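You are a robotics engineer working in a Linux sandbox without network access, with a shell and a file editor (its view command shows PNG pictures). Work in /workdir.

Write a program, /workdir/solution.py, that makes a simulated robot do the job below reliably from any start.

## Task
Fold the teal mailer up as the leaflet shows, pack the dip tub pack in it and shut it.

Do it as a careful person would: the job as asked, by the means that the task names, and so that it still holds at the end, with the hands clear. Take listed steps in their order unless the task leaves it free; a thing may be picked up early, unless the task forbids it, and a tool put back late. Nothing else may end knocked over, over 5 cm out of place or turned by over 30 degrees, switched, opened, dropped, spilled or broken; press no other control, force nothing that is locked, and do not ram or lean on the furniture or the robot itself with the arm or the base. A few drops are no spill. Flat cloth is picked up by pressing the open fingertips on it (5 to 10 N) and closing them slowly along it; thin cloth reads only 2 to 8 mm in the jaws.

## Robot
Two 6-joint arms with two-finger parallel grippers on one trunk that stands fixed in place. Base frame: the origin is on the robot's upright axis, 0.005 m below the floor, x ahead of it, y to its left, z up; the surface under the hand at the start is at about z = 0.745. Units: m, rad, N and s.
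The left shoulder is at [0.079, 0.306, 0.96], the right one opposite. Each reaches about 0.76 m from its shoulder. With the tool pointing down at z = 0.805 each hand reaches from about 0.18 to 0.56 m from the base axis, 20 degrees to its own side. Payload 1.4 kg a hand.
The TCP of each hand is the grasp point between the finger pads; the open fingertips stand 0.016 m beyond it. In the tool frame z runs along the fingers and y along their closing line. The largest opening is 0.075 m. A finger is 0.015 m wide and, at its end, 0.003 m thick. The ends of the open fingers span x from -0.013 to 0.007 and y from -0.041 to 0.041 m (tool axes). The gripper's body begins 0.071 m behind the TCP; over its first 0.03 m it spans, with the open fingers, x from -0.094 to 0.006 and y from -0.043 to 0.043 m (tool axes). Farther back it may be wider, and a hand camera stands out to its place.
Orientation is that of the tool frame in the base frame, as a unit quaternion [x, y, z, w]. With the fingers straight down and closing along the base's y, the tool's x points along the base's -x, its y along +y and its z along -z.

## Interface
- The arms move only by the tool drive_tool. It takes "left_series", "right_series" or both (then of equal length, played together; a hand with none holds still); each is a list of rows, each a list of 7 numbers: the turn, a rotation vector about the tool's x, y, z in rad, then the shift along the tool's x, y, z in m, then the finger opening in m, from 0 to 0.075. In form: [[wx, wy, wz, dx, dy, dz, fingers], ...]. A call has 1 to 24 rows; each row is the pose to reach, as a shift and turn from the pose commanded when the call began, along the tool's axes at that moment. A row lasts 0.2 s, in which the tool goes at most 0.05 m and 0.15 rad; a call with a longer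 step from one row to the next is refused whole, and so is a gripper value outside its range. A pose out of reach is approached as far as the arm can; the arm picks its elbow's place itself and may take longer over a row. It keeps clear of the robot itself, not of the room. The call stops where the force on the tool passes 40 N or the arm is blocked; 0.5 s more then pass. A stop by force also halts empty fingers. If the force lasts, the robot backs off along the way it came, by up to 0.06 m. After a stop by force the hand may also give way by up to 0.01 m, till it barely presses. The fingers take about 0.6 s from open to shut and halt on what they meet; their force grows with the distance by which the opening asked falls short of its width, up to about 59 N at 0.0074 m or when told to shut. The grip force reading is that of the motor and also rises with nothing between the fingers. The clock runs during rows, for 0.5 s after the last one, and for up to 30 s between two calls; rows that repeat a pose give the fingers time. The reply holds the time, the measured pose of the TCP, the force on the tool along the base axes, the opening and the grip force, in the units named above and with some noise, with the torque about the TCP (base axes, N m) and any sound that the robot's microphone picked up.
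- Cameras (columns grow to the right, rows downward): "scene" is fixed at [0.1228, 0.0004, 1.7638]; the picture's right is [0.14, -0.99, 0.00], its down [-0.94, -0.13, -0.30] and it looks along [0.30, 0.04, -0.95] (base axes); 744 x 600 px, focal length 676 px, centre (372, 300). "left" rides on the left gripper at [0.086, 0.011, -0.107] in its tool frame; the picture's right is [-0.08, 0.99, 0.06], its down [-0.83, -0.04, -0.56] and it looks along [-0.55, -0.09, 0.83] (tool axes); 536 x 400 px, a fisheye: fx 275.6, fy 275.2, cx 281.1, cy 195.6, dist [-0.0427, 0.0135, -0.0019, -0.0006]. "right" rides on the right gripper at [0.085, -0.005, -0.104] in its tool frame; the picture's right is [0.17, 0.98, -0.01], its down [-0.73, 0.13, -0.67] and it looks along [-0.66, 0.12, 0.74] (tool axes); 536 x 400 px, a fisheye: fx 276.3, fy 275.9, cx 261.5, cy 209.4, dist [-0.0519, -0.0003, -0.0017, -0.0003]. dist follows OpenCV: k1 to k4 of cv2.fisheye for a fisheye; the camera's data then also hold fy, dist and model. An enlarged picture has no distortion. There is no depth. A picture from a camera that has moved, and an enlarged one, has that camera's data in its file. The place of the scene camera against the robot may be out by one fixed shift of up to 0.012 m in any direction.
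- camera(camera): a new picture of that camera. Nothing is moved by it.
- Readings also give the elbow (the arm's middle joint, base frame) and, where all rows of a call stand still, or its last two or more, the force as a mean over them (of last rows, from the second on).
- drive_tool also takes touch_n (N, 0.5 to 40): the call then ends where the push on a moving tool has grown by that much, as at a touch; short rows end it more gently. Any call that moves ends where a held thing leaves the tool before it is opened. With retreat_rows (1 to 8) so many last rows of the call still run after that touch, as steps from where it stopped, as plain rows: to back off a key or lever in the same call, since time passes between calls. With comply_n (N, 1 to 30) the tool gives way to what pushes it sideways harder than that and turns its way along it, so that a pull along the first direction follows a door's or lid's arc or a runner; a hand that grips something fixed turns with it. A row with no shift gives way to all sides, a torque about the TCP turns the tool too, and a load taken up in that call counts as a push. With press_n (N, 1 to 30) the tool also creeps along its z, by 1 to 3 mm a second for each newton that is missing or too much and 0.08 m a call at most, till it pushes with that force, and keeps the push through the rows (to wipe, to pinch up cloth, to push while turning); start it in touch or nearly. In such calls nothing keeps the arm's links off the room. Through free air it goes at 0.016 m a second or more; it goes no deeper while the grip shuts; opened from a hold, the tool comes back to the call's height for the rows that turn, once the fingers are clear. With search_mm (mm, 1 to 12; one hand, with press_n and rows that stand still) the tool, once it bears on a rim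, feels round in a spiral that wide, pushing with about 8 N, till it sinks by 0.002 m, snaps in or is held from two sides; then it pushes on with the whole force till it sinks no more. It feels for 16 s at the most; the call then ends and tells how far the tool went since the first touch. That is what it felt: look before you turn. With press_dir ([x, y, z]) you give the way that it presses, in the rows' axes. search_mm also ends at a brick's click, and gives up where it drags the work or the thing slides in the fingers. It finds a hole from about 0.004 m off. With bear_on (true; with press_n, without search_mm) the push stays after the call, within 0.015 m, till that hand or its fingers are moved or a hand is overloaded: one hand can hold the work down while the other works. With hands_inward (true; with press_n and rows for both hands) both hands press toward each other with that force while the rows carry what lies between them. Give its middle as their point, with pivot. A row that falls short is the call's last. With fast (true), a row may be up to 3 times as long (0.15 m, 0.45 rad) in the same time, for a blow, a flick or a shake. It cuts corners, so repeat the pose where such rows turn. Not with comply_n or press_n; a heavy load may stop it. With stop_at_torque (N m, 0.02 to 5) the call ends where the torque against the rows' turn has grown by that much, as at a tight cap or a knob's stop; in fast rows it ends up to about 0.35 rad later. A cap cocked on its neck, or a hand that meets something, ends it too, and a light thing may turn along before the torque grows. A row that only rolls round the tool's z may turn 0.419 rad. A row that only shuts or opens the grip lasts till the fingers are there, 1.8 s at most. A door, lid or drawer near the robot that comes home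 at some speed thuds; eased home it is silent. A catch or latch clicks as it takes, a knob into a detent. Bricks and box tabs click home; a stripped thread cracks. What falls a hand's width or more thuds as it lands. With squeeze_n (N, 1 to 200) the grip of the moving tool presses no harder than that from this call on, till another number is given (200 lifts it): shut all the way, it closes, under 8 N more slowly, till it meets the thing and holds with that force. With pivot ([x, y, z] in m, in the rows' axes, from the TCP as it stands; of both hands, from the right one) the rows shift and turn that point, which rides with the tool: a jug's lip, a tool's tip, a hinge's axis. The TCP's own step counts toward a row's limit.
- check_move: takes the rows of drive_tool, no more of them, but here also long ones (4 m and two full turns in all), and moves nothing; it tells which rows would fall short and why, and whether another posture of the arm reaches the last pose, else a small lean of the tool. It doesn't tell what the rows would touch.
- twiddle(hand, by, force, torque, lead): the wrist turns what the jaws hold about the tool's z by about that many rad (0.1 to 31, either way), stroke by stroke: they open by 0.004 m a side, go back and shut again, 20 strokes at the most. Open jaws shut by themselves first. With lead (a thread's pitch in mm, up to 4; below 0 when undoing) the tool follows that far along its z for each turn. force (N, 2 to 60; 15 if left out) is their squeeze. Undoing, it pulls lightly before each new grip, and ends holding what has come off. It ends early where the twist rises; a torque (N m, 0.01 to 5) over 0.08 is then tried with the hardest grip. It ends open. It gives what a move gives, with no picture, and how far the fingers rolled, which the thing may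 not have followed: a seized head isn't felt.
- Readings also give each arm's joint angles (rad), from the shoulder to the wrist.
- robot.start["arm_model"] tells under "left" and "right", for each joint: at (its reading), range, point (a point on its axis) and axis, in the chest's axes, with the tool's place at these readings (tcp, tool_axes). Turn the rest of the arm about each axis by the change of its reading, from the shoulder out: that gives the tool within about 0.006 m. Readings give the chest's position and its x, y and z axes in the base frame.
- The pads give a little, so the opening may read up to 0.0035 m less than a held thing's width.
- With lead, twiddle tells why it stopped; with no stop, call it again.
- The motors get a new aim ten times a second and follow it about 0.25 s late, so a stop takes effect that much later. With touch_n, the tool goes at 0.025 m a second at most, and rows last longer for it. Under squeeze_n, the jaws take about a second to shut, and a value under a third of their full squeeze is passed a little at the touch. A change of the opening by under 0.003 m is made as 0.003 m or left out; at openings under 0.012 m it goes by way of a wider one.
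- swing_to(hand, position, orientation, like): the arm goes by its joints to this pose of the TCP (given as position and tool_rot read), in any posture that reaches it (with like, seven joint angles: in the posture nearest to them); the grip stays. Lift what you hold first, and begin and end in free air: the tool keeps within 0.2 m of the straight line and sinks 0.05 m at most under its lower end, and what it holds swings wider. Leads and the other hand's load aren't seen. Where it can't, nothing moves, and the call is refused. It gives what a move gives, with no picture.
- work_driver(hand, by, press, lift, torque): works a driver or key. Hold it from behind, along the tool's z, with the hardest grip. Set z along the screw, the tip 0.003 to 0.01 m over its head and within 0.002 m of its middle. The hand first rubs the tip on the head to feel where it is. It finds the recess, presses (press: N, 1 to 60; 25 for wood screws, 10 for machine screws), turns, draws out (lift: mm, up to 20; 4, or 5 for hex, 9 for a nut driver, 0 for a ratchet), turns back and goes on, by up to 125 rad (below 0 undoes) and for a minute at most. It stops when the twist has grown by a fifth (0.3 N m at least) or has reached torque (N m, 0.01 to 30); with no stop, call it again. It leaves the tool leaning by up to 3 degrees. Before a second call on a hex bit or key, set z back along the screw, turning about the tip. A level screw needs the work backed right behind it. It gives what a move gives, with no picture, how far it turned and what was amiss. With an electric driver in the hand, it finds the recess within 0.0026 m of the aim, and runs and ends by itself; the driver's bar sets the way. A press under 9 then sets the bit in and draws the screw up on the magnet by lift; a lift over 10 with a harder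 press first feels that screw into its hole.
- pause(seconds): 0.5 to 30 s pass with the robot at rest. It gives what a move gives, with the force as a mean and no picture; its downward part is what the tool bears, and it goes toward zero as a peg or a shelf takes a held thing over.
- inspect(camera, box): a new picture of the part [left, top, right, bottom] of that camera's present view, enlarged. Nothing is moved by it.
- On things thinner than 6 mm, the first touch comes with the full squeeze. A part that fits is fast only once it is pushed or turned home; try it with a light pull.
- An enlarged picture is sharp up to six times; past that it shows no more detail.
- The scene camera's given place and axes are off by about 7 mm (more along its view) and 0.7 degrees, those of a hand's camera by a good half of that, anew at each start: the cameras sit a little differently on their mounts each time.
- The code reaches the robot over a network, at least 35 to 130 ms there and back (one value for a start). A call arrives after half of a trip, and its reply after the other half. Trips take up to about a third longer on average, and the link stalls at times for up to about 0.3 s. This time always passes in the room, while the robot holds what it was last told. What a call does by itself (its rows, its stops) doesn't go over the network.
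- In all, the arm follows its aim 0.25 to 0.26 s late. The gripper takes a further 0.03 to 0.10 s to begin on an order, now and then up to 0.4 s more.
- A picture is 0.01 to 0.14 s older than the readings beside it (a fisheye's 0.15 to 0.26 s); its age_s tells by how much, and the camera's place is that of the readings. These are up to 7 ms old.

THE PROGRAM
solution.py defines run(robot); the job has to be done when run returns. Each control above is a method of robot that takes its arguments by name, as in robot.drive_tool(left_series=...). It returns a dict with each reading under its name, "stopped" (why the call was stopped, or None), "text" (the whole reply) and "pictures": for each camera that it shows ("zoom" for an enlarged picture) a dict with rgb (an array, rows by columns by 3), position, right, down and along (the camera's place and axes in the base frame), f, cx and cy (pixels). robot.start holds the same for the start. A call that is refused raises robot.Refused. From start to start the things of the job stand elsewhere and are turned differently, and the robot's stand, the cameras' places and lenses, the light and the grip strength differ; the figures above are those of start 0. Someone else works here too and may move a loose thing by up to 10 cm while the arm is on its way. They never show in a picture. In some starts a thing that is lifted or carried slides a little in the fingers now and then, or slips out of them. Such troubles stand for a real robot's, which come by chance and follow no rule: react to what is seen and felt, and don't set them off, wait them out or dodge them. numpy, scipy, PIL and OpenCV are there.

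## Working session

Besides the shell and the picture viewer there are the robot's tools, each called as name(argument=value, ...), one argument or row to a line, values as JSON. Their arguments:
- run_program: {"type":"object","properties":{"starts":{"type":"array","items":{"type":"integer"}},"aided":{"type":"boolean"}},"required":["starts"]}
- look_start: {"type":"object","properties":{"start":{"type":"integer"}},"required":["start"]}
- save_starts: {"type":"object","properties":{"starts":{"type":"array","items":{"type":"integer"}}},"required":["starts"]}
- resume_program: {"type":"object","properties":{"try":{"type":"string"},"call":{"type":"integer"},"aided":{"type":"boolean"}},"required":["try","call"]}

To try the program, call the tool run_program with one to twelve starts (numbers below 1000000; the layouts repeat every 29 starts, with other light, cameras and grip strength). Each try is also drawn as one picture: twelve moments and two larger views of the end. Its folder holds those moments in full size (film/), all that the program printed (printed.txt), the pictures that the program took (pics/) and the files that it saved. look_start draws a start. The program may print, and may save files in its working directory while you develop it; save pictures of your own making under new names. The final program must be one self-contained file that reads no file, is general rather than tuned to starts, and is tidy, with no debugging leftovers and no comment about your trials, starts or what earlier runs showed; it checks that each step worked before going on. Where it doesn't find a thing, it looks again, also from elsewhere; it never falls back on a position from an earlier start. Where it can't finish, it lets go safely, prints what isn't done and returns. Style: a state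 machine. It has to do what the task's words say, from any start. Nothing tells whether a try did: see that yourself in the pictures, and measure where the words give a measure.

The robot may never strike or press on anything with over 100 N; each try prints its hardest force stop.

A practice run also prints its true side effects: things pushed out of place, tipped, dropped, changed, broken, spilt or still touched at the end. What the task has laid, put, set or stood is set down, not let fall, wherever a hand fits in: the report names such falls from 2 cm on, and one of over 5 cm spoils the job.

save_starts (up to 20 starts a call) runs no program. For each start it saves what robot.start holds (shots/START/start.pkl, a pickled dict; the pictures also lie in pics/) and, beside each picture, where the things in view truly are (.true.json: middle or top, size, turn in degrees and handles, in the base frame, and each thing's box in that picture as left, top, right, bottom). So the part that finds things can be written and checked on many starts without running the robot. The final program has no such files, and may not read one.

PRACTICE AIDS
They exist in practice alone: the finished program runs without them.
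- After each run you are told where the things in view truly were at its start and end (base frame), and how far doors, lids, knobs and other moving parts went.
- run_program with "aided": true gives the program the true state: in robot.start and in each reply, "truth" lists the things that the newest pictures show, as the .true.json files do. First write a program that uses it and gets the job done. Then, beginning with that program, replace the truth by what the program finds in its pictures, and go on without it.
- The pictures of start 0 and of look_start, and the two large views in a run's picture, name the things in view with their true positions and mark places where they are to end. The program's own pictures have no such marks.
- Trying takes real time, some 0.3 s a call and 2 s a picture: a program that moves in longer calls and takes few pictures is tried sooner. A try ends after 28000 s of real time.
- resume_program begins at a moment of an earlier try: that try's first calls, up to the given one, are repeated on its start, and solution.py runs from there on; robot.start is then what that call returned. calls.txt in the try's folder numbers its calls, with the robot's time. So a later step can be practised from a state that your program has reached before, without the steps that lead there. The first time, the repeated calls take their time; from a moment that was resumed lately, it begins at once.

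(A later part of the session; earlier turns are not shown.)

run_program(
  starts=[1,24,11],
  aided=true,
)

```text
start 1: the program ran to its end; ended at 34 s after 23 calls; force stops 0; side effects: none; picture: runs/028_start1/film.png
truly, at the start (base frame, m): teal mailer middle [0.304, 0.076, 0.737], turned -93.0 degrees; dip tub pack middle [0.604, -0.197, 0.756], turned 151.0 degrees; teal mailer inside top [0.308, 0.076, 0.738], turned -93.0 degrees; teal mailer left outer wall middle [0.311, 0.199, 0.737], turned to -0.0 degrees (shut 90.0, open 0.0); teal mailer left front ear middle [0.234, 0.195, 0.737], turned to -0.0 degrees (shut 90.0, open 0.0); teal mailer left wall top middle [0.313, 0.229, 0.737], turned to 0.0 degrees (shut 90.0, open 0.0); teal mailer left back ear middle [0.387, 0.187, 0.737], turned to 0.0 degrees (shut 90.0, open 0.0); teal mailer left inner wall middle [0.314, 0.259, 0.737], turned to 0.0 degrees (shut 90.0, open 0.0); teal mailer front wall middle [0.227, 0.08, 0.737], turned to -0.0 degrees (shut 90.0, open 0.0); teal mailer back wall middle [0.382, 0.072, 0.737], turned to -0.0 degrees (shut 90.0, open 0.0); teal mailer left lid wing middle [0.465, 0.171, 0.737], turned to 0.0 degrees (shut 90.0, open 0.0); teal mailer lid middle [0.459, 0.068, 0.737], turned to -0.0 degrees (shut 90.0, open 0.0); teal mailer right outer wall middle [0.298, -0.047, 0.737], turned to -0.0 degrees (shut 90.0, open 0.0); teal mailer right front ear middle [0.221, -0.035, 0.737], turned to -0.0 degrees (shut 90.0, open 0.0); teal mailer right back ear middle [0.375, -0.043, 0.737], turned to 0.0 degrees (shut 90.0, open 0.0); teal mailer right wall top middle [0.296, -0.077, 0.737], turned to 0.0 degrees (shut 90.0, open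 0.0)
truly, at the end (base frame, m): teal mailer middle [0.348, 0.006, 0.737], turned -91.0 degrees; dip tub pack middle [0.604, -0.197, 0.756], turned 151.0 degrees; teal mailer inside top [0.352, 0.006, 0.738], turned -91.0 degrees; teal mailer right back ear middle [0.424, -0.11, 0.737], turned to 0.3 degrees (shut 90.0, open 0.0); teal mailer front wall middle [0.27, 0.006, 0.737], turned to 0.1 degrees (shut 90.0, open 0.0); teal mailer right inner wall middle [0.346, -0.178, 0.737], turned to -0.0 degrees (shut 90.0, open 0.0); teal mailer right wall top middle [0.347, -0.148, 0.737], turned to 0.0 degrees (shut 90.0, open 0.0); teal mailer right lid wing middle [0.502, -0.1, 0.737], turned to 0.0 degrees (shut 90.0, open 0.0); teal mailer right outer wall middle [0.347, -0.118, 0.737], turned to 0.1 degrees (shut 90.0, open 0.0); teal mailer back wall middle [0.426, 0.005, 0.737], turned to -0.0 degrees (shut 90.0, open 0.0); teal mailer right front ear middle [0.27, -0.109, 0.737], turned to 0.0 degrees (shut 90.0, open 0.0); teal mailer left front ear middle [0.272, 0.121, 0.737], turned to 0.0 degrees (shut 90.0, open 0.0); teal mailer left outer wall middle [0.349, 0.129, 0.737], turned to 0.1 degrees (shut 90.0, open 0.0); teal mailer left wall top middle [0.349, 0.159, 0.737], turned to -0.0 degrees (shut 90.0, open 0.0); teal mailer left back ear middle [0.426, 0.12, 0.737], turned to 0.0 degrees (shut 90.0, open 0.0); teal mailer lid middle [0.503, 0.004, 0.737], turned to 0.0 degrees (shut 90.0, open 0.0)
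truly, parts that move: teal mailer left outer wall turns from 90 (shut) to 0 (open) degrees: -0 at the start, -0 to 0.1 on the way, 0.1 at the end; teal mailer left front ear turns from 90 (shut) to 0 (open) degrees: -0 at the start, -0 to -0 on the way, 0 at the end; teal mailer left wall top turns from 90 (shut) to 0 (open) degrees: 0 at the start, 0 to 0 on the way, -0 at the end; teal mailer left back ear turns from 90 (shut) to 0 (open) degrees: 0 at the start, 0 to 0 on the way, 0 at the end; teal mailer left inner wall turns from 90 (shut) to 0 (open) degrees: 0 at the start, 0 to 0 on the way, -0 at the end; teal mailer front wall turns from 90 (shut) to 0 (open) degrees: -0 at the start, -0 to 0.1 on the way, 0.1 at the end; teal mailer back wall turns from 90 (shut) to 0 (open) degrees: -0 at the start, -0 to -0 on the way, -0 at the end; teal mailer left lid wing turns from 90 (shut) to 0 (open) degrees: 0 at the start, 0 to 0 on the way, 0 at the end
['[-1 -13 10 -5 -2 -10]', '[-2 -20 12 -17 -12 52]']
drag l[69 3 3] e[9 -7 2] F[-7 3 -13] r[63 9 2] e[3 -1 1] F[0 1 -6] m[-11 2 0]-90 
MARK drag 12 t=19
push l[53 61 4] e[3 -11 3] F[-3 2 -16] r[143 70 -1] e[0 -3 0] F[-3 0 -1] m[0 1 0]-90 
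ear15 r[139 70 7] e[-3 0 -5] F[-2 0 2] m[1 1 0]-90 Rbe=8 
ear30 r[129 71 19] e[-7 0 -4] F[0 -1 3] m[1 1 0]-90 Rbe=0 
ERR RuntimeError("CHECK left hand would fall short: ro(row 8: the arm would meet the robot's body; short by 0.007 m and 0.0 rad; no clear postur of 36") back_wall b.go(step=8,right=[P([e+ear+20,w+22,25]),P([e+ear+20,w+38,25],aim(0,28))], left=[P(),P([50
err l[-16 -24 37] e[54 67 -3] F[-81 18 -114] r[161 87 21] e[1 -2 -4] F[0 0 0] m[2 4 0]-91

start 24: the program ran to its end; ended at 73 s after 52 calls; force stops 0; side effects: tub mailer front is still touched; picture: runs/028_start24/film.png
truly, at the start (base frame, m): teal mailer middle [0.44, 0.063, 0.739], turned -103.0 degrees; dip tub pack middle [0.388, -0.281, 0.758], turned 33.0 degrees; teal mailer inside top [0.445, 0.062, 0.74], turned -103.0 degrees; teal mailer right inner wall middle [0.397, -0.129, 0.739], turned to 0.0 degrees (shut 90.0, open 0.0); teal mailer right wall top middle [0.404, -0.098, 0.739], turned to 0.0 degrees (shut 90.0, open 0.0); teal mailer right outer wall middle [0.411, -0.066, 0.739], turned to -0.0 degrees (shut 90.0, open 0.0); teal mailer right front ear middle [0.329, -0.04, 0.739], turned to -0.0 degrees (shut 90.0, open 0.0); teal mailer right back ear middle [0.496, -0.078, 0.739], turned to 0.0 degrees (shut 90.0, open 0.0); teal mailer right lid wing middle [0.584, -0.085, 0.739], turned to 0.0 degrees (shut 90.0, open 0.0); teal mailer front wall middle [0.356, 0.082, 0.739], turned to 0.0 degrees (shut 90.0, open 0.0); teal mailer back wall middle [0.525, 0.044, 0.739], turned to -0.0 degrees (shut 90.0, open 0.0); teal mailer left inner wall middle [0.484, 0.255, 0.739], turned to 0.0 degrees (shut 90.0, open 0.0); teal mailer left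 front ear middle [0.385, 0.204, 0.739], turned to -0.0 degrees (shut 90.0, open 0.0); teal mailer left wall top middle [0.477, 0.224, 0.739], turned to 0.0 degrees (shut 90.0, open 0.0); teal mailer lid middle [0.608, 0.025, 0.739], turned to -0.0 degrees (shut 90.0, open 0.0); teal mailer left outer wall middle [0.47, 0.193, 0.739], turned to -0.0 degrees (shut 90.0, open 0.0)
truly, at the end (base frame, m): teal mailer middle [0.421, 0.028, 0.739], turned -83.0 degrees; dip tub pack middle [0.388, -0.281, 0.758], turned 33.0 degrees; teal mailer inside top [0.426, 0.029, 0.74], turned -83.0 degrees; teal mailer front wall middle [0.335, 0.018, 0.739], turned to -0.0 degrees (shut 90.0, open 0.0); teal mailer right inner wall middle [0.444, -0.167, 0.739], turned to -0.0 degrees (shut 90.0, open 0.0); teal mailer right front ear middle [0.351, -0.106, 0.739], turned to 0.0 degrees (shut 90.0, open 0.0); teal mailer right wall top middle [0.44, -0.136, 0.739], turned to -0.0 degrees (shut 90.0, open 0.0); teal mailer right back ear middle [0.521, -0.086, 0.739], turned to 0.3 degrees (shut 90.0, open 0.0); teal mailer right outer wall middle [0.437, -0.104, 0.739], turned to 0.0 degrees (shut 90.0, open 0.0); teal mailer right lid wing middle [0.606, -0.065, 0.739], turned to 0.0 degrees (shut 90.0, open 0.0); teal mailer left front ear middle [0.322, 0.143, 0.739], turned to 0.0 degrees (shut 90.0, open 0.0); teal mailer back wall middle [0.508, 0.038, 0.739], turned to 0.0 degrees (shut 90.0, open 0.0); teal mailer left outer wall middle [0.406, 0.16, 0.739], turned to 0.0 degrees (shut 90.0, open 0.0); teal mailer lid middle [0.592, 0.048, 0.739], turned to 0.0 degrees (shut 90.0, open 0.0); teal mailer left wall top middle [0.402, 0.192, 0.739], turned to -0.0 degrees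 (shut 90.0, open 0.0); teal mailer left back ear middle [0.492, 0.163, 0.739], turned to 0.0 degrees (shut 90.0, open 0.0)
truly, parts that move: teal mailer right inner wall turns from 90 (shut) to 0 (open) degrees: 0 at the start, 0 to 0 on the way, -0 at the end; teal mailer right wall top turns from 90 (shut) to 0 (open) degrees: 0 at the start, 0 to 0 on the way, -0 at the end; teal mailer right outer wall turns from 90 (shut) to 0 (open) degrees: -0 at the start, -0 to -0 on the way, 0 at the end; teal mailer right front ear turns from 90 (shut) to 0 (open) degrees: -0 at the start, -0 to -0 on the way, 0 at the end; teal mailer right back ear turns from 90 (shut) to 0 (open) degrees: 0 at the start, 0 to 7 on the way, 0.3 at the end; teal mailer right lid wing turns from 90 (shut) to 0 (open) degrees: 0 at the start, 0 to 0 on the way, 0 at the end; teal mailer front wall turns from 90 (shut) to 0 (open) degrees: 0 at the start, 0 to 0 on the way, -0 at the end; teal mailer back wall turns from 90 (shut) to 0 (open) degrees: -0 at the start, -0 to -0 on the way, 0 at the end
['[3 1 10 -1 -2 13]', '[-1 -17 12 11 -5 -15]']
drag l[63 13 2] e[3 3 1] F[-3 0 -4] r[64 6 0] e[4 -4 -1] F[0 0 -6] m[-14 10 0]-98 
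drag l[66 12 3] e[6 2 2] F[-4 -1 -6] r[62 2 -1] e[2 -8 -2] F[1 0 -6] m[-8 8 0]-97 
MARK drag 20 t=26
push l[51 69 0] e[1 -9 -1] F[-1 2 -13] r[157 75 -2] e[1 -5 -1] F[-3 0 0] m[0 1 0]-96 
ear15 r[156 76 6] e[1 1 -5] F[-3 -1 0] m[0 1 0]-96 Rbe=7 
ear30 r[141 72 18] e[-9 -2 -7] F[0 -1 3] m[0 1 0]-97 Rbe=0 
rel m[1 2 0]-97 
under l[-71 -111 4] e[-1 -9 3] F[-4 3 -17] r[114 104 0] e[9 9 -2] F[-3 -2 0] m[-17 -17 0]-84 
b30 r[90 93 14] e[2 -1 -3] F[-1 1 0] m[-18 -18 0]-83 
b60 r[91 80 29] e[2 -2 -4] F[-1 0 0] m[-18 -18 0]-83 
b90 r[91 60 36] e[2 -2 -4] F[-1 0 0] m[-18 -18 0]-83 
b120 r[91 40 33] e[2 -2 -3] F[-1 1 0] m[-18 -18 0]-83 
b150 r[91 23 19] e[3 -2 -4] F[-2 1 0] m[-18 -18 0]-83 
held l[-71 -111 4] e[-1 -9 3] F[-4 3 -17] r[91 23 19] e[3 -2 -4] F[-2 1 0] m[-18 -18 0]-83 
rel m[-18 -18 0]-83 B=0 
MARK back 52 t=73

start 11: the program ran to its end; ended at 13 s after 7 calls; force stops 0; side effects: none; picture: runs/028_start11/film.png
truly, at the start (base frame, m): teal mailer middle [0.269, 0.107, 0.732], turned -89.0 degrees; dip tub pack middle [0.363, -0.185, 0.751], turned 174.0 degrees; teal mailer inside top [0.273, 0.107, 0.734], turned -89.0 degrees; teal mailer right inner wall middle [0.274, -0.097, 0.732], turned to 0.0 degrees (shut 90.0, open 0.0); teal mailer right wall top middle [0.273, -0.062, 0.732], turned to 0.0 degrees (shut 90.0, open 0.0); teal mailer right outer wall middle [0.272, -0.027, 0.732], turned to -0.0 degrees (shut 90.0, open 0.0); teal mailer right back ear middle [0.358, -0.013, 0.732], turned to 0.0 degrees (shut 90.0, open 0.0); teal mailer back wall middle [0.356, 0.109, 0.732], turned to -0.0 degrees (shut 90.0, open 0.0); teal mailer left back ear middle [0.351, 0.232, 0.732], turned to 0.0 degrees (shut 90.0,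 open 0.0); teal mailer left outer wall middle [0.265, 0.241, 0.732], turned to -0.0 degrees (shut 90.0, open 0.0); teal mailer right front ear middle [0.186, -0.017, 0.732], turned to -0.0 degrees (shut 90.0, open 0.0); teal mailer front wall middle [0.181, 0.105, 0.732], turned to -0.0 degrees (shut 90.0, open 0.0); teal mailer right lid wing middle [0.445, -0.002, 0.732], turned to 0.0 degrees (shut 90.0, open 0.0); teal mailer left wall top middle [0.264, 0.276, 0.732], turned to 0.0 degrees (shut 90.0, open 0.0); teal mailer lid middle [0.442, 0.111, 0.732], turned to -0.0 degrees (shut 90.0, open 0.0); teal mailer left front ear middle [0.18, 0.227, 0.732], turned to -0.0 degrees (shut 90.0, open 0.0)
truly, at the end (base frame, m): teal mailer middle [0.269, 0.107, 0.732], turned -89.0 degrees; dip tub pack middle [0.363, -0.185, 0.751], turned 174.0 degrees; teal mailer inside top [0.273, 0.107, 0.734], turned -89.0 degrees; teal mailer right outer wall middle [0.272, -0.027, 0.732], turned to -0.0 degrees (shut 90.0, open 0.0); teal mailer left outer wall middle [0.265, 0.241, 0.732], turned to -0.0 degrees (shut 90.0, open 0.0); teal mailer left back ear middle [0.351, 0.232, 0.732], turned to 0.0 degrees (shut 90.0, open 0.0); teal mailer right back ear middle [0.358, -0.013, 0.732], turned to 0.0 degrees (shut 90.0, open 0.0); teal mailer right wall top middle [0.273, -0.062, 0.732], turned to 0.0 degrees (shut 90.0, open 0.0); teal mailer left wall top middle [0.264, 0.276, 0.732], turned to 0.0 degrees (shut 90.0, open 0.0); teal mailer back wall middle [0.356, 0.109, 0.732], turned to -0.0 degrees (shut 90.0, open 0.0); teal mailer right front ear middle [0.186, -0.017, 0.732], turned to -0.0 degrees (shut 90.0, open 0.0); teal mailer left front ear middle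 [0.18, 0.227, 0.732], turned to -0.0 degrees (shut 90.0, open 0.0); teal mailer front wall middle [0.181, 0.105, 0.732], turned to -0.0 degrees (shut 90.0, open 0.0); teal mailer right inner wall middle [0.274, -0.097, 0.732], turned to 0.0 degrees (shut 90.0, open 0.0); teal mailer left inner wall middle [0.263, 0.311, 0.732], turned to 0.0 degrees (shut 90.0, open 0.0); teal mailer left lid wing middle [0.44, 0.225, 0.732], turned to 0.0 degrees (shut 90.0, open 0.0)
truly, parts that move: teal mailer right inner wall turns from 90 (shut) to 0 (open) degrees: 0 at the start, 0 to 0 on the way, 0 at the end; teal mailer right wall top turns from 90 (shut) to 0 (open) degrees: 0 at the start, 0 to 0 on the way, 0 at the end; teal mailer right outer wall turns from 90 (shut) to 0 (open) degrees: -0 at the start, -0 to -0 on the way, -0 at the end; teal mailer right back ear turns from 90 (shut) to 0 (open) degrees: 0 at the start, 0 to 0 on the way, 0 at the end; teal mailer back wall turns from 90 (shut) to 0 (open) degrees: -0 at the start, -0 to -0 on the way, -0 at the end; teal mailer left back ear turns from 90 (shut) to 0 (open) degrees: 0 at the start, 0 to 0 on the way, 0 at the end; teal mailer left outer wall turns from 90 (shut) to 0 (open) degrees: -0 at the start, -0 to -0 on the way, -0 at the end; teal mailer right front ear turns from 90 (shut) to 0 (open) degrees: -0 at the start, -0 to -0 on the way, -0 at the end
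['[-2 -19 13 9 -10 -11]', '[-1 -13 10 11 -7 -18]']
ERR RuntimeError("CHECK left hand would fall short: ro(row 2: the arm would meet the robot's body; short by 0.01 m and 0.0 rad; no clear posture of 6") drag b.go(**{s:[P([u,v,8]),P([u,v,1],F=[0,0,-4])] for s in SIDES})
err l[59 8 89] e[-1 -2 88] F[-47 25 -92] r[60 8 90] e[0 -2 89] F[-30 10 -39] m[0 0 0]-89
```

```bash
cd /workdir && ls && ls dev && wc -l dev/*.py && ls runs | tail -20
```

```text
dev
old
pics
runs
shots
solution.py
start0
view
base.py
e1.py
e10.py
e2.py
e3.py
e4.py
e5.py
e6.py
e7.py
e8.py
e9.py
exp.py
flatfit.py
kin.py
lib.py
mk.sh
model.py
mont.py
ortho.py
steps.py
t1.py
t2.py
t3.py
t4.py
   21 dev/base.py
   17 dev/e1.py
    4 dev/e10.py
   22 dev/e2.py
   17 dev/e3.py
   18 dev/e4.py
   29 dev/e5.py
   14 dev/e6.py
   27 dev/e7.py
   18 dev/e8.py
   43 dev/e9.py
  181 dev/exp.py
   70 dev/flatfit.py
   77 dev/kin.py
  399 dev/lib.py
   50 dev/model.py
   14 dev/mont.py
   17 dev/ortho.py
   33 dev/steps.py
   30 dev/t1.py
   35 dev/t2.py
   26 dev/t3.py
   22 dev/t4.py
 1184 total
013_start1
014_start1
015_start1
016_start1
017_start1
018_start1
019_start1
020_start1
021_start1
022_start1
023_start1
024_start1
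025_start1
026_start1
027_start1
027_start11
027_start24
028_start1
028_start11
028_start24
```

```bash
cd /workdir && cat dev/base.py dev/kin.py dev/model.py dev/mk.sh
```

```text
import pickle
import numpy as np
import cv2
from scipy.spatial.transform import Rotation as Rot
np.set_printoptions(precision=4, suppress=True, linewidth=200)
SIDES = ('left', 'right')

def unit(v):
    v = np.asarray(v, float)
    return v / np.linalg.norm(v)

def rotv(v):
    return Rot.from_rotvec(v).as_matrix()

def logR(R):
    return Rot.from_matrix(R).as_rotvec()

def tool_frame(z, x):
    z = unit(z)
    x = unit(np.asarray(x, float) - z * np.dot(x, z))
    return np.column_stack([x, np.cross(z, x), z])

def skew(a):
    return np.array([[0, -a[2], a[1]], [a[2], 0, -a[0]], [-a[1], a[0], 0]])

class Kin:
    """Kinematics of one arm, in the base frame."""
    USED = [0, 1, 3, 4, 5, 6]
    def __init__(self, start, side):
        m = start['arm_model'][side]
        C, c = np.array(start['chest axes']).T, np.array(start['chest position'])
        self.q0 = np.array(m['at'])[self.USED]
        self.lo, self.hi = np.array(m['range'])[self.USED].T
        self.pts = np.array(m['point'])[self.USED] @ C.T + c
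        self.axes = np.array([unit(C @ m['axis'][i]) for i in self.USED])
        self.K = [skew(a) for a in self.axes]
        self.K2 = [k @ k for k in self.K]
        self.tcp = C @ m['tcp'] + c
        self.R0 = Rot.from_matrix(C @ np.array(m['tool_axes']).T).as_matrix()
    def frames(self, q):
        R, t, pts, axes = np.eye(3), np.zeros(3), np.zeros((6, 3)), np.zeros((6, 3))
        for i in range(6):
            pts[i], axes[i] = R @ self.pts[i] + t, R @ self.axes[i]
            d = q[i] - self.q0[i]
            R = R @ (np.eye(3) + np.sin(d) * self.K[i] + (1 - np.cos(d)) * self.K2[i])
            t = pts[i] - R @ self.pts[i]
        return R @ self.tcp + t, R @ self.R0, pts, axes
    def fk(self, q):
        return self.frames(q)[:2]
    def jac(self, q):
        p, R, pts, axes = self.frames(q)
        return p, R, np.vstack([np.cross(axes, p - pts).T, axes.T])
    def ik(self, p, R, q, margin=0.03):
        q = np.array(q, float)
        for _ in range(40):
            pc, Rc, J = self.jac(q)
            e = np.r_[p - pc, 0.2 * logR(R @ Rc.T)]
            if np.linalg.norm(e) < 2e-5:
                break
            J[3:] *= 0.2
            dq = J.T @ np.linalg.solve(J @ J.T + 1e-5 * np.eye(6), e)
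            q = np.clip(q + dq * min(1, 0.4 / np.abs(dq).max()), self.lo + margin, self.hi - margin)
        return q, np.linalg.norm(e)

class Cam:
    def __init__(self, pic):
        self.rgb = pic.get('rgb')
        self.p = np.array(pic['position'], float)
        self.R = Rot.from_matrix(np.column_stack([pic['right'], pic['down'], pic['along']])).as_matrix()
        self.f = np.array([pic['f'], pic.get('fy', pic['f'])], float)
        self.c = np.array([pic['cx'], pic['cy']], float) - 0.5
        self.k = np.array(pic['dist'], float) if pic.get('model') == 'fisheye' else None
    def local_project(self, X):
        if self.k is None:
            return X[..., :2] / np.maximum(X[..., 2:], 1e-3) * self.f + self.c
        r = np.hypot(X[..., 0], X[..., 1]) + 1e-12
        th = np.arctan2(r, X[..., 2])
        t2 = np.minimum(th, 1.4) ** 2
        d = th * (1 + t2 * (self.k[0] + t2 * (self.k[1] + t2 * (self.k[2] + t2 * self.k[3]))))
        return X[..., :2] * (d / r)[..., None] * self.f + self.c
    def project(self, P):
        return self.local_project((np.asarray(P, float) - self.p) @ self.R)
    def local_rays(self, uv):
        m = (np.asarray(uv, float) - self.c) / self.f
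        if self.k is None:
            v = np.concatenate([m, np.ones_like(m[..., :1])], -1)
            return v / np.linalg.norm(v, axis=-1, keepdims=True)
        d = np.linalg.norm(m, axis=-1) + 1e-12
        th = d.copy()
        for _ in range(12):
            t2 = np.minimum(th, 1.4) ** 2
            th = d / (1 + t2 * (self.k[0] + t2 * (self.k[1] + t2 * (self.k[2] + t2 * self.k[3]))))
        return np.concatenate([m * (np.sin(th) / d)[..., None], np.cos(th)[..., None]], -1)
    def rays(self, uv):
        return self.local_rays(uv) @ self.R.T
    def on_plane(self, uv, z):
        d = self.rays(uv)
        return self.p + d * ((z - self.p[2]) / d[..., 2])[..., None]

CARD = 0.003
RIM = 0.0066

def panels(L, W, H):
    """name -> (parent, hinge point, hinge axis, outline), in the flat blank's axes (u right, v to the lid)."""
    a, b = L / 2, W / 2
    ear, lid, wing, flap = b - 0.0045, W - 0.003, H - 0.0097, H - 0.006
    e, l, t, top = a - 0.003, a - 0.0107, a - 0.0157, b + H
    r = 0.42 * flap
    arc = [(t - r + r * np.cos(x), top + lid + flap - r + r * np.sin(x)) for x in np.radians([0, 22.5, 45, 67.5, 90])]
    notch = [(0.011 * np.cos(x), -top + 0.011 * np.sin(x)) for x in np.radians([180, 135, 90, 45, 0])]
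    P = {'floor': (None, None, None, [(-a, -b), (a, -b), (a, b), (-a, b)]),
         'front': ('floor', (0, -b), (-1, 0), [(-e, -top), *notch, (e, -top), (e, -b), (-e, -b)]),
         'back': ('floor', (0, b), (1, 0), [(-e, b), (e, b), (e, top), (-e, top)]),
         'lid': ('back', (0, top), (1, 0), [(-l, top), (l, top), (l, top + lid), (-l, top + lid)]),
         'flap': ('lid', (0, top + lid), (1, 0), [(-t, top + lid), (t, top + lid), *arc, *[(-x, y) for x, y in arc[::-1]]])}
    for side, s in (('left', -1), ('right', 1)):
        def add(name, parent, at, outline, flip=1):
            pts = [(s * x, flip * y) for x, y in outline]
            P[side + ' ' + name] = (parent, (s * at, 0), (0, -s), pts if s * flip > 0 else pts[::-1])
        shape = [(e, b + 0.003), (e + ear - 0.004, b + 0.003), (e + ear, b + 0.007), (e + ear, b + 0.705 * H), (e + ear / 2, top - 0.0035), (e, top - 0.0015)]
        add('front ear', 'front', e, shape, -1)
        add('back ear', 'back', e, shape)
        add('outer', 'floor', a, [(a, -b - 0.0013), (a + H, -b - 0.0013), (a + H, b + 0.0013), (a, b + 0.0013)])
        i, end = a + H + RIM, a + 2 * H + RIM - 0.0012
        add('rim', side + ' outer', a + H, [(a + H, -b + 0.0027), (i, -b + 0.003), (i, b - 0.003), (a + H, b - 0.0027)])
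        add('inner', side + ' rim', i, [(i, -b + 0.003), (end, -b + 0.0058), (end, b - 0.0058), (i, b - 0.003)])
        add('wing', 'lid', l, [(l, top + 0.0025), (l + 0.15 * wing, top + 0.0035), (l + 0.45 * wing, top + 0.11 * lid), (l + 0.7 * wing, top + 0.23 * lid),
                               (l + wing, top + 0.445 * lid), (l + wing, top + lid - 0.0245), (l, top + lid - 0.007)])
    return P

def panel_frames(P, angles):
    F = {}
    for name, (parent, at, axis, _) in P.items():
        if parent is None:
            F[name] = (np.eye(3), np.zeros(3))
            continue
        R0, t0 = F[parent]
        at = np.array([*at, 0.0])
        ang = np.radians(angles.get(name, 0.0))
        K = skew([*axis, 0.0])
        R = R0 @ (np.eye(3) + np.sin(ang) * K + (1 - np.cos(ang)) * K @ K)
        F[name] = (R, R0 @ at + t0 - R @ at)
    return F

def tealness(rgb):
    x = rgb.astype(np.float32)
    gb = (x[..., 1] + x[..., 2]) / 2
    return (gb - x[..., 0]) / (gb + 12)
cd /workdir; cat dev/base.py dev/kin.py dev/model.py dev/flatfit.py dev/exp.py > dev/lib.py; cat dev/lib.py dev/steps.py dev/$1.py > solution.py
python3 -c "
import ast,sys
open('solution.py','a').write('\nSTATE = '+(repr(open('$2','rb').read()) if '$2' else 'None')+'\n')
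ast.parse(open('solution.py').read())"; date
```

```bash
cd /workdir && cat dev/exp.py dev/steps.py dev/e10.py
```

```text
TIP = np.array([0.0, 0, 0.016])
KP = np.array([80, 80, 80, 10, 10, 10.])
BIAS = np.array([0, -2.5, -3, 0, -1, -1.5]) / 1000 * 0
def band(q):
    return np.array([5, 11 + 16 * max(0, np.sin(q[1])), 11, 10, 14, 9]) / 1000
SHORT = {'front wall':'F','back wall':'B','lid':'lid','tuck flap':'flap','left outer wall':'Lo','left wall top':'Lt','left inner wall':'Li','left front ear':'Lfe','left back ear':'Lbe','left lid wing':'Lw',
 'right outer wall':'Ro','right wall top':'Rt','right inner wall':'Ri','right front ear':'Rfe','right back ear':'Rbe','right lid wing':'Rw'}
KNOWN = {0.192: ((.192,.1025,.0538), {'left':[-13,-12,16,-7,-17,26],'right':[13,-8,14,-23,24,-31]}),
         0.207: ((.207,.115,.0583), {'left':[-10,13,-16,25,8,18],'right':[4,16,-21,29,22,-47]}),
         0.202: ((.202,.110,.0648), {'left':[-18,22,-21,32,2,14],'right':[5,23,-35,51,60,23]})}
def sph(az, el):
    """direction for the right hand: az from inward (-u) toward +v, el below the horizontal"""
    az, el = np.radians([az, el])
    return np.array([-np.cos(az) * np.cos(el), np.sin(az) * np.cos(el), -np.sin(el)])
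def aim(az, el, roll=0):
    return tool_frame(sph(az, el), np.cos(np.radians(roll)) * sph(az - 90, 0) + np.sin(np.radians(roll)) * sph(az, el - 90))
def ru(d): return rotv([np.radians(d),0,0])
def rv(d): return rotv([0,np.radians(d),0])
def rw(d): return rotv([0,0,np.radians(d)])
def fmt(v, n=1):
    return '[' + ' '.join(f'{x:.{n}f}' for x in v) + ']'
def P(tip=None, R=None, g=None, F=(0, 0, 0), at=(0, 0, 0)):
    return None if tip is None else np.array(tip, float) - (0 if R is None else R @ np.array(at)), R, g, np.array(F, float)

class Arm:
    def __init__(self, side, r, start, off):
        self.side, self.kin, self.off = side, Kin(start, side), np.array(off) / 1000
        self.read(r)
        self.scale = np.ones(6)
        self.sync(self.q, .075)
    def sync(self, qc, g):
        self.qc = qc.copy(); self.cmd = self.kin.fk(self.qc); self.way = np.sign(qc - self.q)
        self.goal = [*self.true(), g, np.zeros(3)]
    def read(self, r):
        self.q = np.array(r[self.side + '_joint angles'])[Kin.USED]
    def true(self):
        p, R = self.kin.fk(self.q + self.off)
        return p + R @ TIP, R
    def force(self):
        J = self.kin.jac(self.q)[2][:3]
        w = 1 / (KP * band(self.q))
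        return np.linalg.lstsq(J.T * w[:, None], KP * (self.qc - self.q - BIAS - self.way * self.scale * band(self.q)) * w, rcond=None)[0]
    def solve(self, p, R, q):
        qn, e = self.kin.ik(p - R @ TIP, R, q + self.off, 0.03)
        if e > 0.001:
            raise RuntimeError(f'unreachable {self.side} {p} {qn}')
        return qn - self.off
    def commands(self, path):
        q, out = self.q, []
        for qn, g, F in path:
            push = self.kin.jac(qn)[2][:3].T @ F / KP
            dq = qn - q
            moves = (np.abs(dq) > 0.002) | (dq * self.way > 0)
            self.way = np.where(moves, np.sign(dq), self.way)
            q = np.where(moves, qn, q)
            out.append((np.clip(qn + BIAS + self.way * self.scale * band(q) + push, self.kin.lo + 0.01, self.kin.hi - 0.01), g))
        return out

class Ex:
    def __init__(self, robot, state):
        self.robot, self.r, self.log, self.calls = robot, robot.start, [], 0
        if state:
            d, arms = pickle.loads(state); self.__dict__.update(d)
        else:
            self.start = {k: self.r[k] for k in ('arm_model', 'chest axes', 'chest position')}
            self.known = {}; self.see()
            self.dims, self.offs = KNOWN[self.known['teal mailer']['size'][0]]
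            self.frame()
        self.arm = {s: Arm(s, self.r, self.start, self.offs[s]) for s in SIDES}
        if state:
            for s in SIDES: self.arm[s].__dict__.update(arms[s])
        self.data = []
    def call(self, name, **kw):
        self.calls += 1
        return getattr(self.robot, name)(**kw)
    def see(self):
        self.known.update({t['name'].replace('teal mailer ', ''): t for t in self.r.get('truth') or []})
    def ang(self, short):
        return next((t['now'] for n, t in self.known.items() if SHORT.get(n) == short), 0)
    def frame(self):
        T = self.known; m = T['teal mailer']
        self.c, self.Rm = np.array(m['centre']), rotv([0, 0, np.radians(m['yaw'])])
    def M(self, s):
        return self.Rm @ np.diag([1 if s == 'right' else -1, 1, 1])
    def world(self, s, w):
        M = self.M(s); tip, R, g, F = w
        return [None if tip is None else self.c + M @ tip / 1000, None if R is None else tool_frame(M @ R[:, 2], M @ R[:, 0]), None if g is None else g / 1000, M @ F]
    def tip(self, s):
        return self.M(s).T @ (self.arm[s].true()[0] - self.c) * 1000
    def go(self, step=30, joint=False, settle=0, **goals):
        cmds = {}
        for s, ws in goals.items():
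            arm = self.arm[s]; cur = arm.goal; path = []; q = arm.q
            for w in (ws if isinstance(ws, list) else [ws]):
                w = self.world(s, w); w = [cur[i] if w[i] is None else w[i] for i in range(4)]
                r = logR(cur[1].T @ w[1])
                n = int(max(1, np.ceil(np.linalg.norm(w[0] - cur[0]) * 1000 / step), np.ceil(np.linalg.norm(r) / 0.1), np.ceil(np.linalg.norm(w[3] - cur[3]) / 2.5)))
                if joint:
                    q0, q1 = q, arm.solve(w[0], w[1], np.array([.6, .8, 1.3, .8, 1.57, 0]))
                    n = int(np.ceil(max(np.abs(q1 - q0)[:3].sum() / .07, np.abs(q1 - q0).sum() / .13))) + 1
                for t in np.arange(1, n + 1) / n:
                    q = q0 + (q1 - q0) * t if joint else arm.solve(cur[0] + (w[0] - cur[0]) * t, cur[1] @ rotv(r * t), q)
                    path.append((q, cur[2] + (w[2] - cur[2]) * t, cur[3] + (w[3] - cur[3]) * t))
                cur = w
            raw = arm.commands(path); arm.goal = cur; cmds[s] = []; last = arm.qc
            for qc, g in raw:
                (p0, R0), (p1, R1) = arm.kin.fk(last), arm.kin.fk(qc)
                n = int(np.ceil(max(np.linalg.norm(p1 - p0) / .048, np.linalg.norm(logR(R0.T @ R1)) / .145, .1)))
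                cmds[s] += [(last + (qc - last) * (i + 1) / n, g) for i in range(n)]; last = qc
        n = max(map(len, cmds.values())) + 1
        cmds = {s: v + [v[-1]] * (n - len(v)) for s, v in cmds.items()}
        for i in range(0, n, 24):
            a = {}
            for s, v in cmds.items():
                arm = self.arm[s]; p0, R0 = arm.cmd; rows = []
                for q, g in v[i:i + 24]:
                    p, R = arm.cmd = arm.kin.fk(q); arm.qc = q
                    rows.append([*map(float, logR(R0.T @ R)), *map(float, R0.T @ (p - p0)), float(np.clip(g, 0, 0.075))])
                a[s + '_series'] = rows
            chk = self.call('check_move', **a)
            if 'short' in chk['text']:
                raise RuntimeError('CHECK ' + chk['text'][:30] + chk['text'][chk['text'].find('('):][:90] + f' of {n}')
            self.took(self.call('drive_tool', **a, **self.__dict__.pop('extra', {})))
        for s in goals: self.data.append((s, self.arm[s].qc, self.arm[s].q, self.arm[s].way, self.arm[s].goal[3]))
        for _ in range(settle):
            bad = {s: P() for s in goals if np.linalg.norm(self.arm[s].true()[0] - self.arm[s].goal[0]) > 0.001}
            if bad: self.go(**bad)
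    def took(self, r):
        self.r = r; self.see()
        for arm in self.arm.values(): arm.read(r)
        for k, v in r.items():
            if not k.startswith(('left', 'right', 'chest')) and k not in ('stopped', 'text', 'clock', 'truth', 'pictures'): print('  >>', k, v)
        if r['stopped']:
            raise RuntimeError('STOP ' + r['stopped'])
    def park(self):
        for s, g in zip(SIDES, (1, -1)):
            arm = self.arm[s]; p, R = np.array([.2, g * .5, .98]), tool_frame([0, 0, -1], [-.6, -g, 0])
            self.took(self.call('swing_to', hand=s, position=list(map(float, p)), orientation=list(map(float, Rot.from_matrix(R).as_quat()))))
            arm.sync(arm.kin.ik(p, R, arm.q)[0], .075)
    def wait(self, s):
        self.took(self.call('pause', seconds=s))
    def st(self, tag='', sides='lr', names=None):
        T = self.known; m = T['teal mailer']
        out = f"{tag} "
        for s in SIDES:
            if s[0] not in sides: continue
            a = self.arm[s]; M = self.M(s)
            out += f"{s[0]}{fmt(self.tip(s), 0)} e{fmt(M.T @ (a.true()[0] - a.goal[0]) * 1000, 0)} F{fmt(M.T @ a.force(), 0)} "
        out += f"m{fmt(self.Rm.T @ (np.array(m['centre']) - self.c) * 1000, 0)}{m['yaw']:.0f}" + (f"/{m['tilt']} " if m['tilt'] else ' ')
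        last = self.__dict__.setdefault('shown', {})
        for n in sorted(T):
            if 'now' in T[n] and (abs(T[n]['now'] - last.get(n, 0)) > 1.5 or SHORT.get(n) in (names or '').split()):
                last[n] = T[n]['now']; out += f"{SHORT.get(n, n)}={T[n]['now']:.0f} "
        print(out.replace('-0 ', '0 ').replace('-0]', '0]'))
    def pic(self, cam, box=None, tag=''):
        r = self.call('camera', camera=cam) if box is None else self.call('inspect', camera=cam, box=[int(b) for b in box])
        pic = r['pictures'][cam if box is None else 'zoom']
        self.r['truth'] = r.get('truth'); self.see()
        self.log.append(dict(tag=tag, cam=cam, pic=pic, truth=dict(self.known), r={k: v for k, v in self.r.items() if k not in ('pictures', 'text', 'truth')}))
        return Cam(pic)
    def zoom(self, rad=0.2, at=(0, 0.03, 0.03)):
        if not hasattr(self, 'scene'):
            self.pic('scene'); self.scene = {k: v for k, v in self.log.pop()['pic'].items() if k != 'rgb'}
        scene = Cam(self.scene)
        uv = scene.project(self.c + self.Rm @ at); d = rad * scene.f[0] / np.linalg.norm(self.c - scene.p)
        self.pic('scene', np.r_[np.maximum(uv - [d, d * .8], 0), np.minimum(uv + [d, d * .8], [744, 600])])
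    def mark(self, name):
        d = {k: v for k, v in self.__dict__.items() if k not in ('robot', 'r', 'log', 'arm', 'data')}
        pickle.dump((d, {s: {k: v for k, v in a.__dict__.items() if k != 'kin'} for s, a in self.arm.items()}), open(f'mark_{name}.pkl', 'wb'))
        print('MARK', name, self.calls, f"t={self.r['clock']:.0f}")

def run(robot):
    import traceback
    b = Ex(robot, STATE)
    try:
        main(b, b.dims[0] * 500, b.dims[1] * 500, b.dims[2] * 1000)
    except Exception as e:
        tb = [f for f in traceback.extract_tb(e.__traceback__) if f.name not in ('go', 'took', 'solve', 'call') and 'solution' in f.filename]
        print('ERR', repr(e)[:200], tb[-1].name, tb[-1].line[:90]); b.st('err')
    pickle.dump((b.log, b.data), open('log.pkl', 'wb'))

def drag(b, x, y=0.0, yaw=-90, v=10):
    for it in range(2):
        b.frame()
        if np.hypot(*(b.c[:2]-[x,y]))<.012 and abs(b.known['teal mailer']['yaw']-yaw)<4: break
        R = aim(25,62,-20); u=60
        b.go(joint=True, **{s:P([u,v,90],R,0) for s in SIDES})
        b.go(**{s:[P([u,v,8]),P([u,v,1],F=[0,0,-4])] for s in SIDES})
        c0,R0=b.c,b.Rm
        b.c=np.array([x,y,b.c[2]]); b.Rm=rw(yaw); d=unit(b.c-c0)
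        b.go(step=8,**{s:P([u,v,1],R,F=[0,0,-4]+2*b.M(s).T@d) for s in SIDES}); b.st('drag')
        b.go(**{s:[P(),P([u,v,90])] for s in SIDES})
    b.frame()

def back_wall(b, a, w, H):
    ear=w-4.5; e=a-3
    b.go(left=[P([50,w+20,60],aim(25,55,-60),0),P([50,w+20,8]),P([50,w+20,1],F=[0,0,-10])], right=[P([e+ear+15,w+22,60],ru(12)@aim(0,85),0),P([e+ear+6,w+22,5])])
    b.go(step=3,right=[P([e+ear+8,w+22,-1],F=[0,0,-1]),P([e+ear+3,w+22,-1],F=[-1,0,-1]),P(F=[-3,0,-1])]); b.st('push')
    t0=b.tip('right')
    def A(t,f=3):
        t=np.radians(t); return P(t0+[ear*(np.cos(t)-1),0,ear*np.sin(t)],F=[-f*np.cos(t),0,-f*np.sin(t)])
    for t in (15,30):
        b.go(step=2.5,right=[A(t-10),A(t-5),A(t)]); b.st(f'ear{t}','r')
    b.go(step=8,right=[P([e+ear+20,w+22,25]),P([e+ear+20,w+38,25],aim(0,28))], left=[P(),P([50,w+20,40]),P([-70,-w-H+14,40],aim(25,45,-60))]); b.st('rel','')
    b.go(right=P([e+ear+10,w+38,2]),left=[P([-70,-w-H+14,8]),P([-70,-w-H+14,1],F=[0,0,-10])])
    b.go(step=6,right=P([e+4,w+38,2])); b.st('under'); b.pic('right')
    def B(t,u,r=40):
        k=np.radians(t); return P([u,w+r*np.cos(k)+5*np.sin(k),r*np.sin(k)-3*np.cos(k)])
    b.go(step=5,right=[B(12,e+2),B(20,e-4),B(30,e-12)]); b.st('b30','r')
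    for t in (60,90,120,150):
        b.go(step=6,right=[B(t-15,e-12),B(t,e-12)]); b.st(f'b{t}','r')
    b.zoom(); b.wait(8); b.st('held')
    b.go(step=10,right=[B(t,e-12) for t in (130,110,90,70)]+[B(60,e+60)]); b.st('rel','','B')
def main(b, a, w, H):
    b.park(); print([fmt((b.arm[s].qc-b.arm[s].q)*1000,0) for s in SIDES])
    drag(b, {192:.34,207:.43,202:.32}[round(2*a)]); b.mark('drag')
    back_wall(b,a,w,H); b.mark('back')
```

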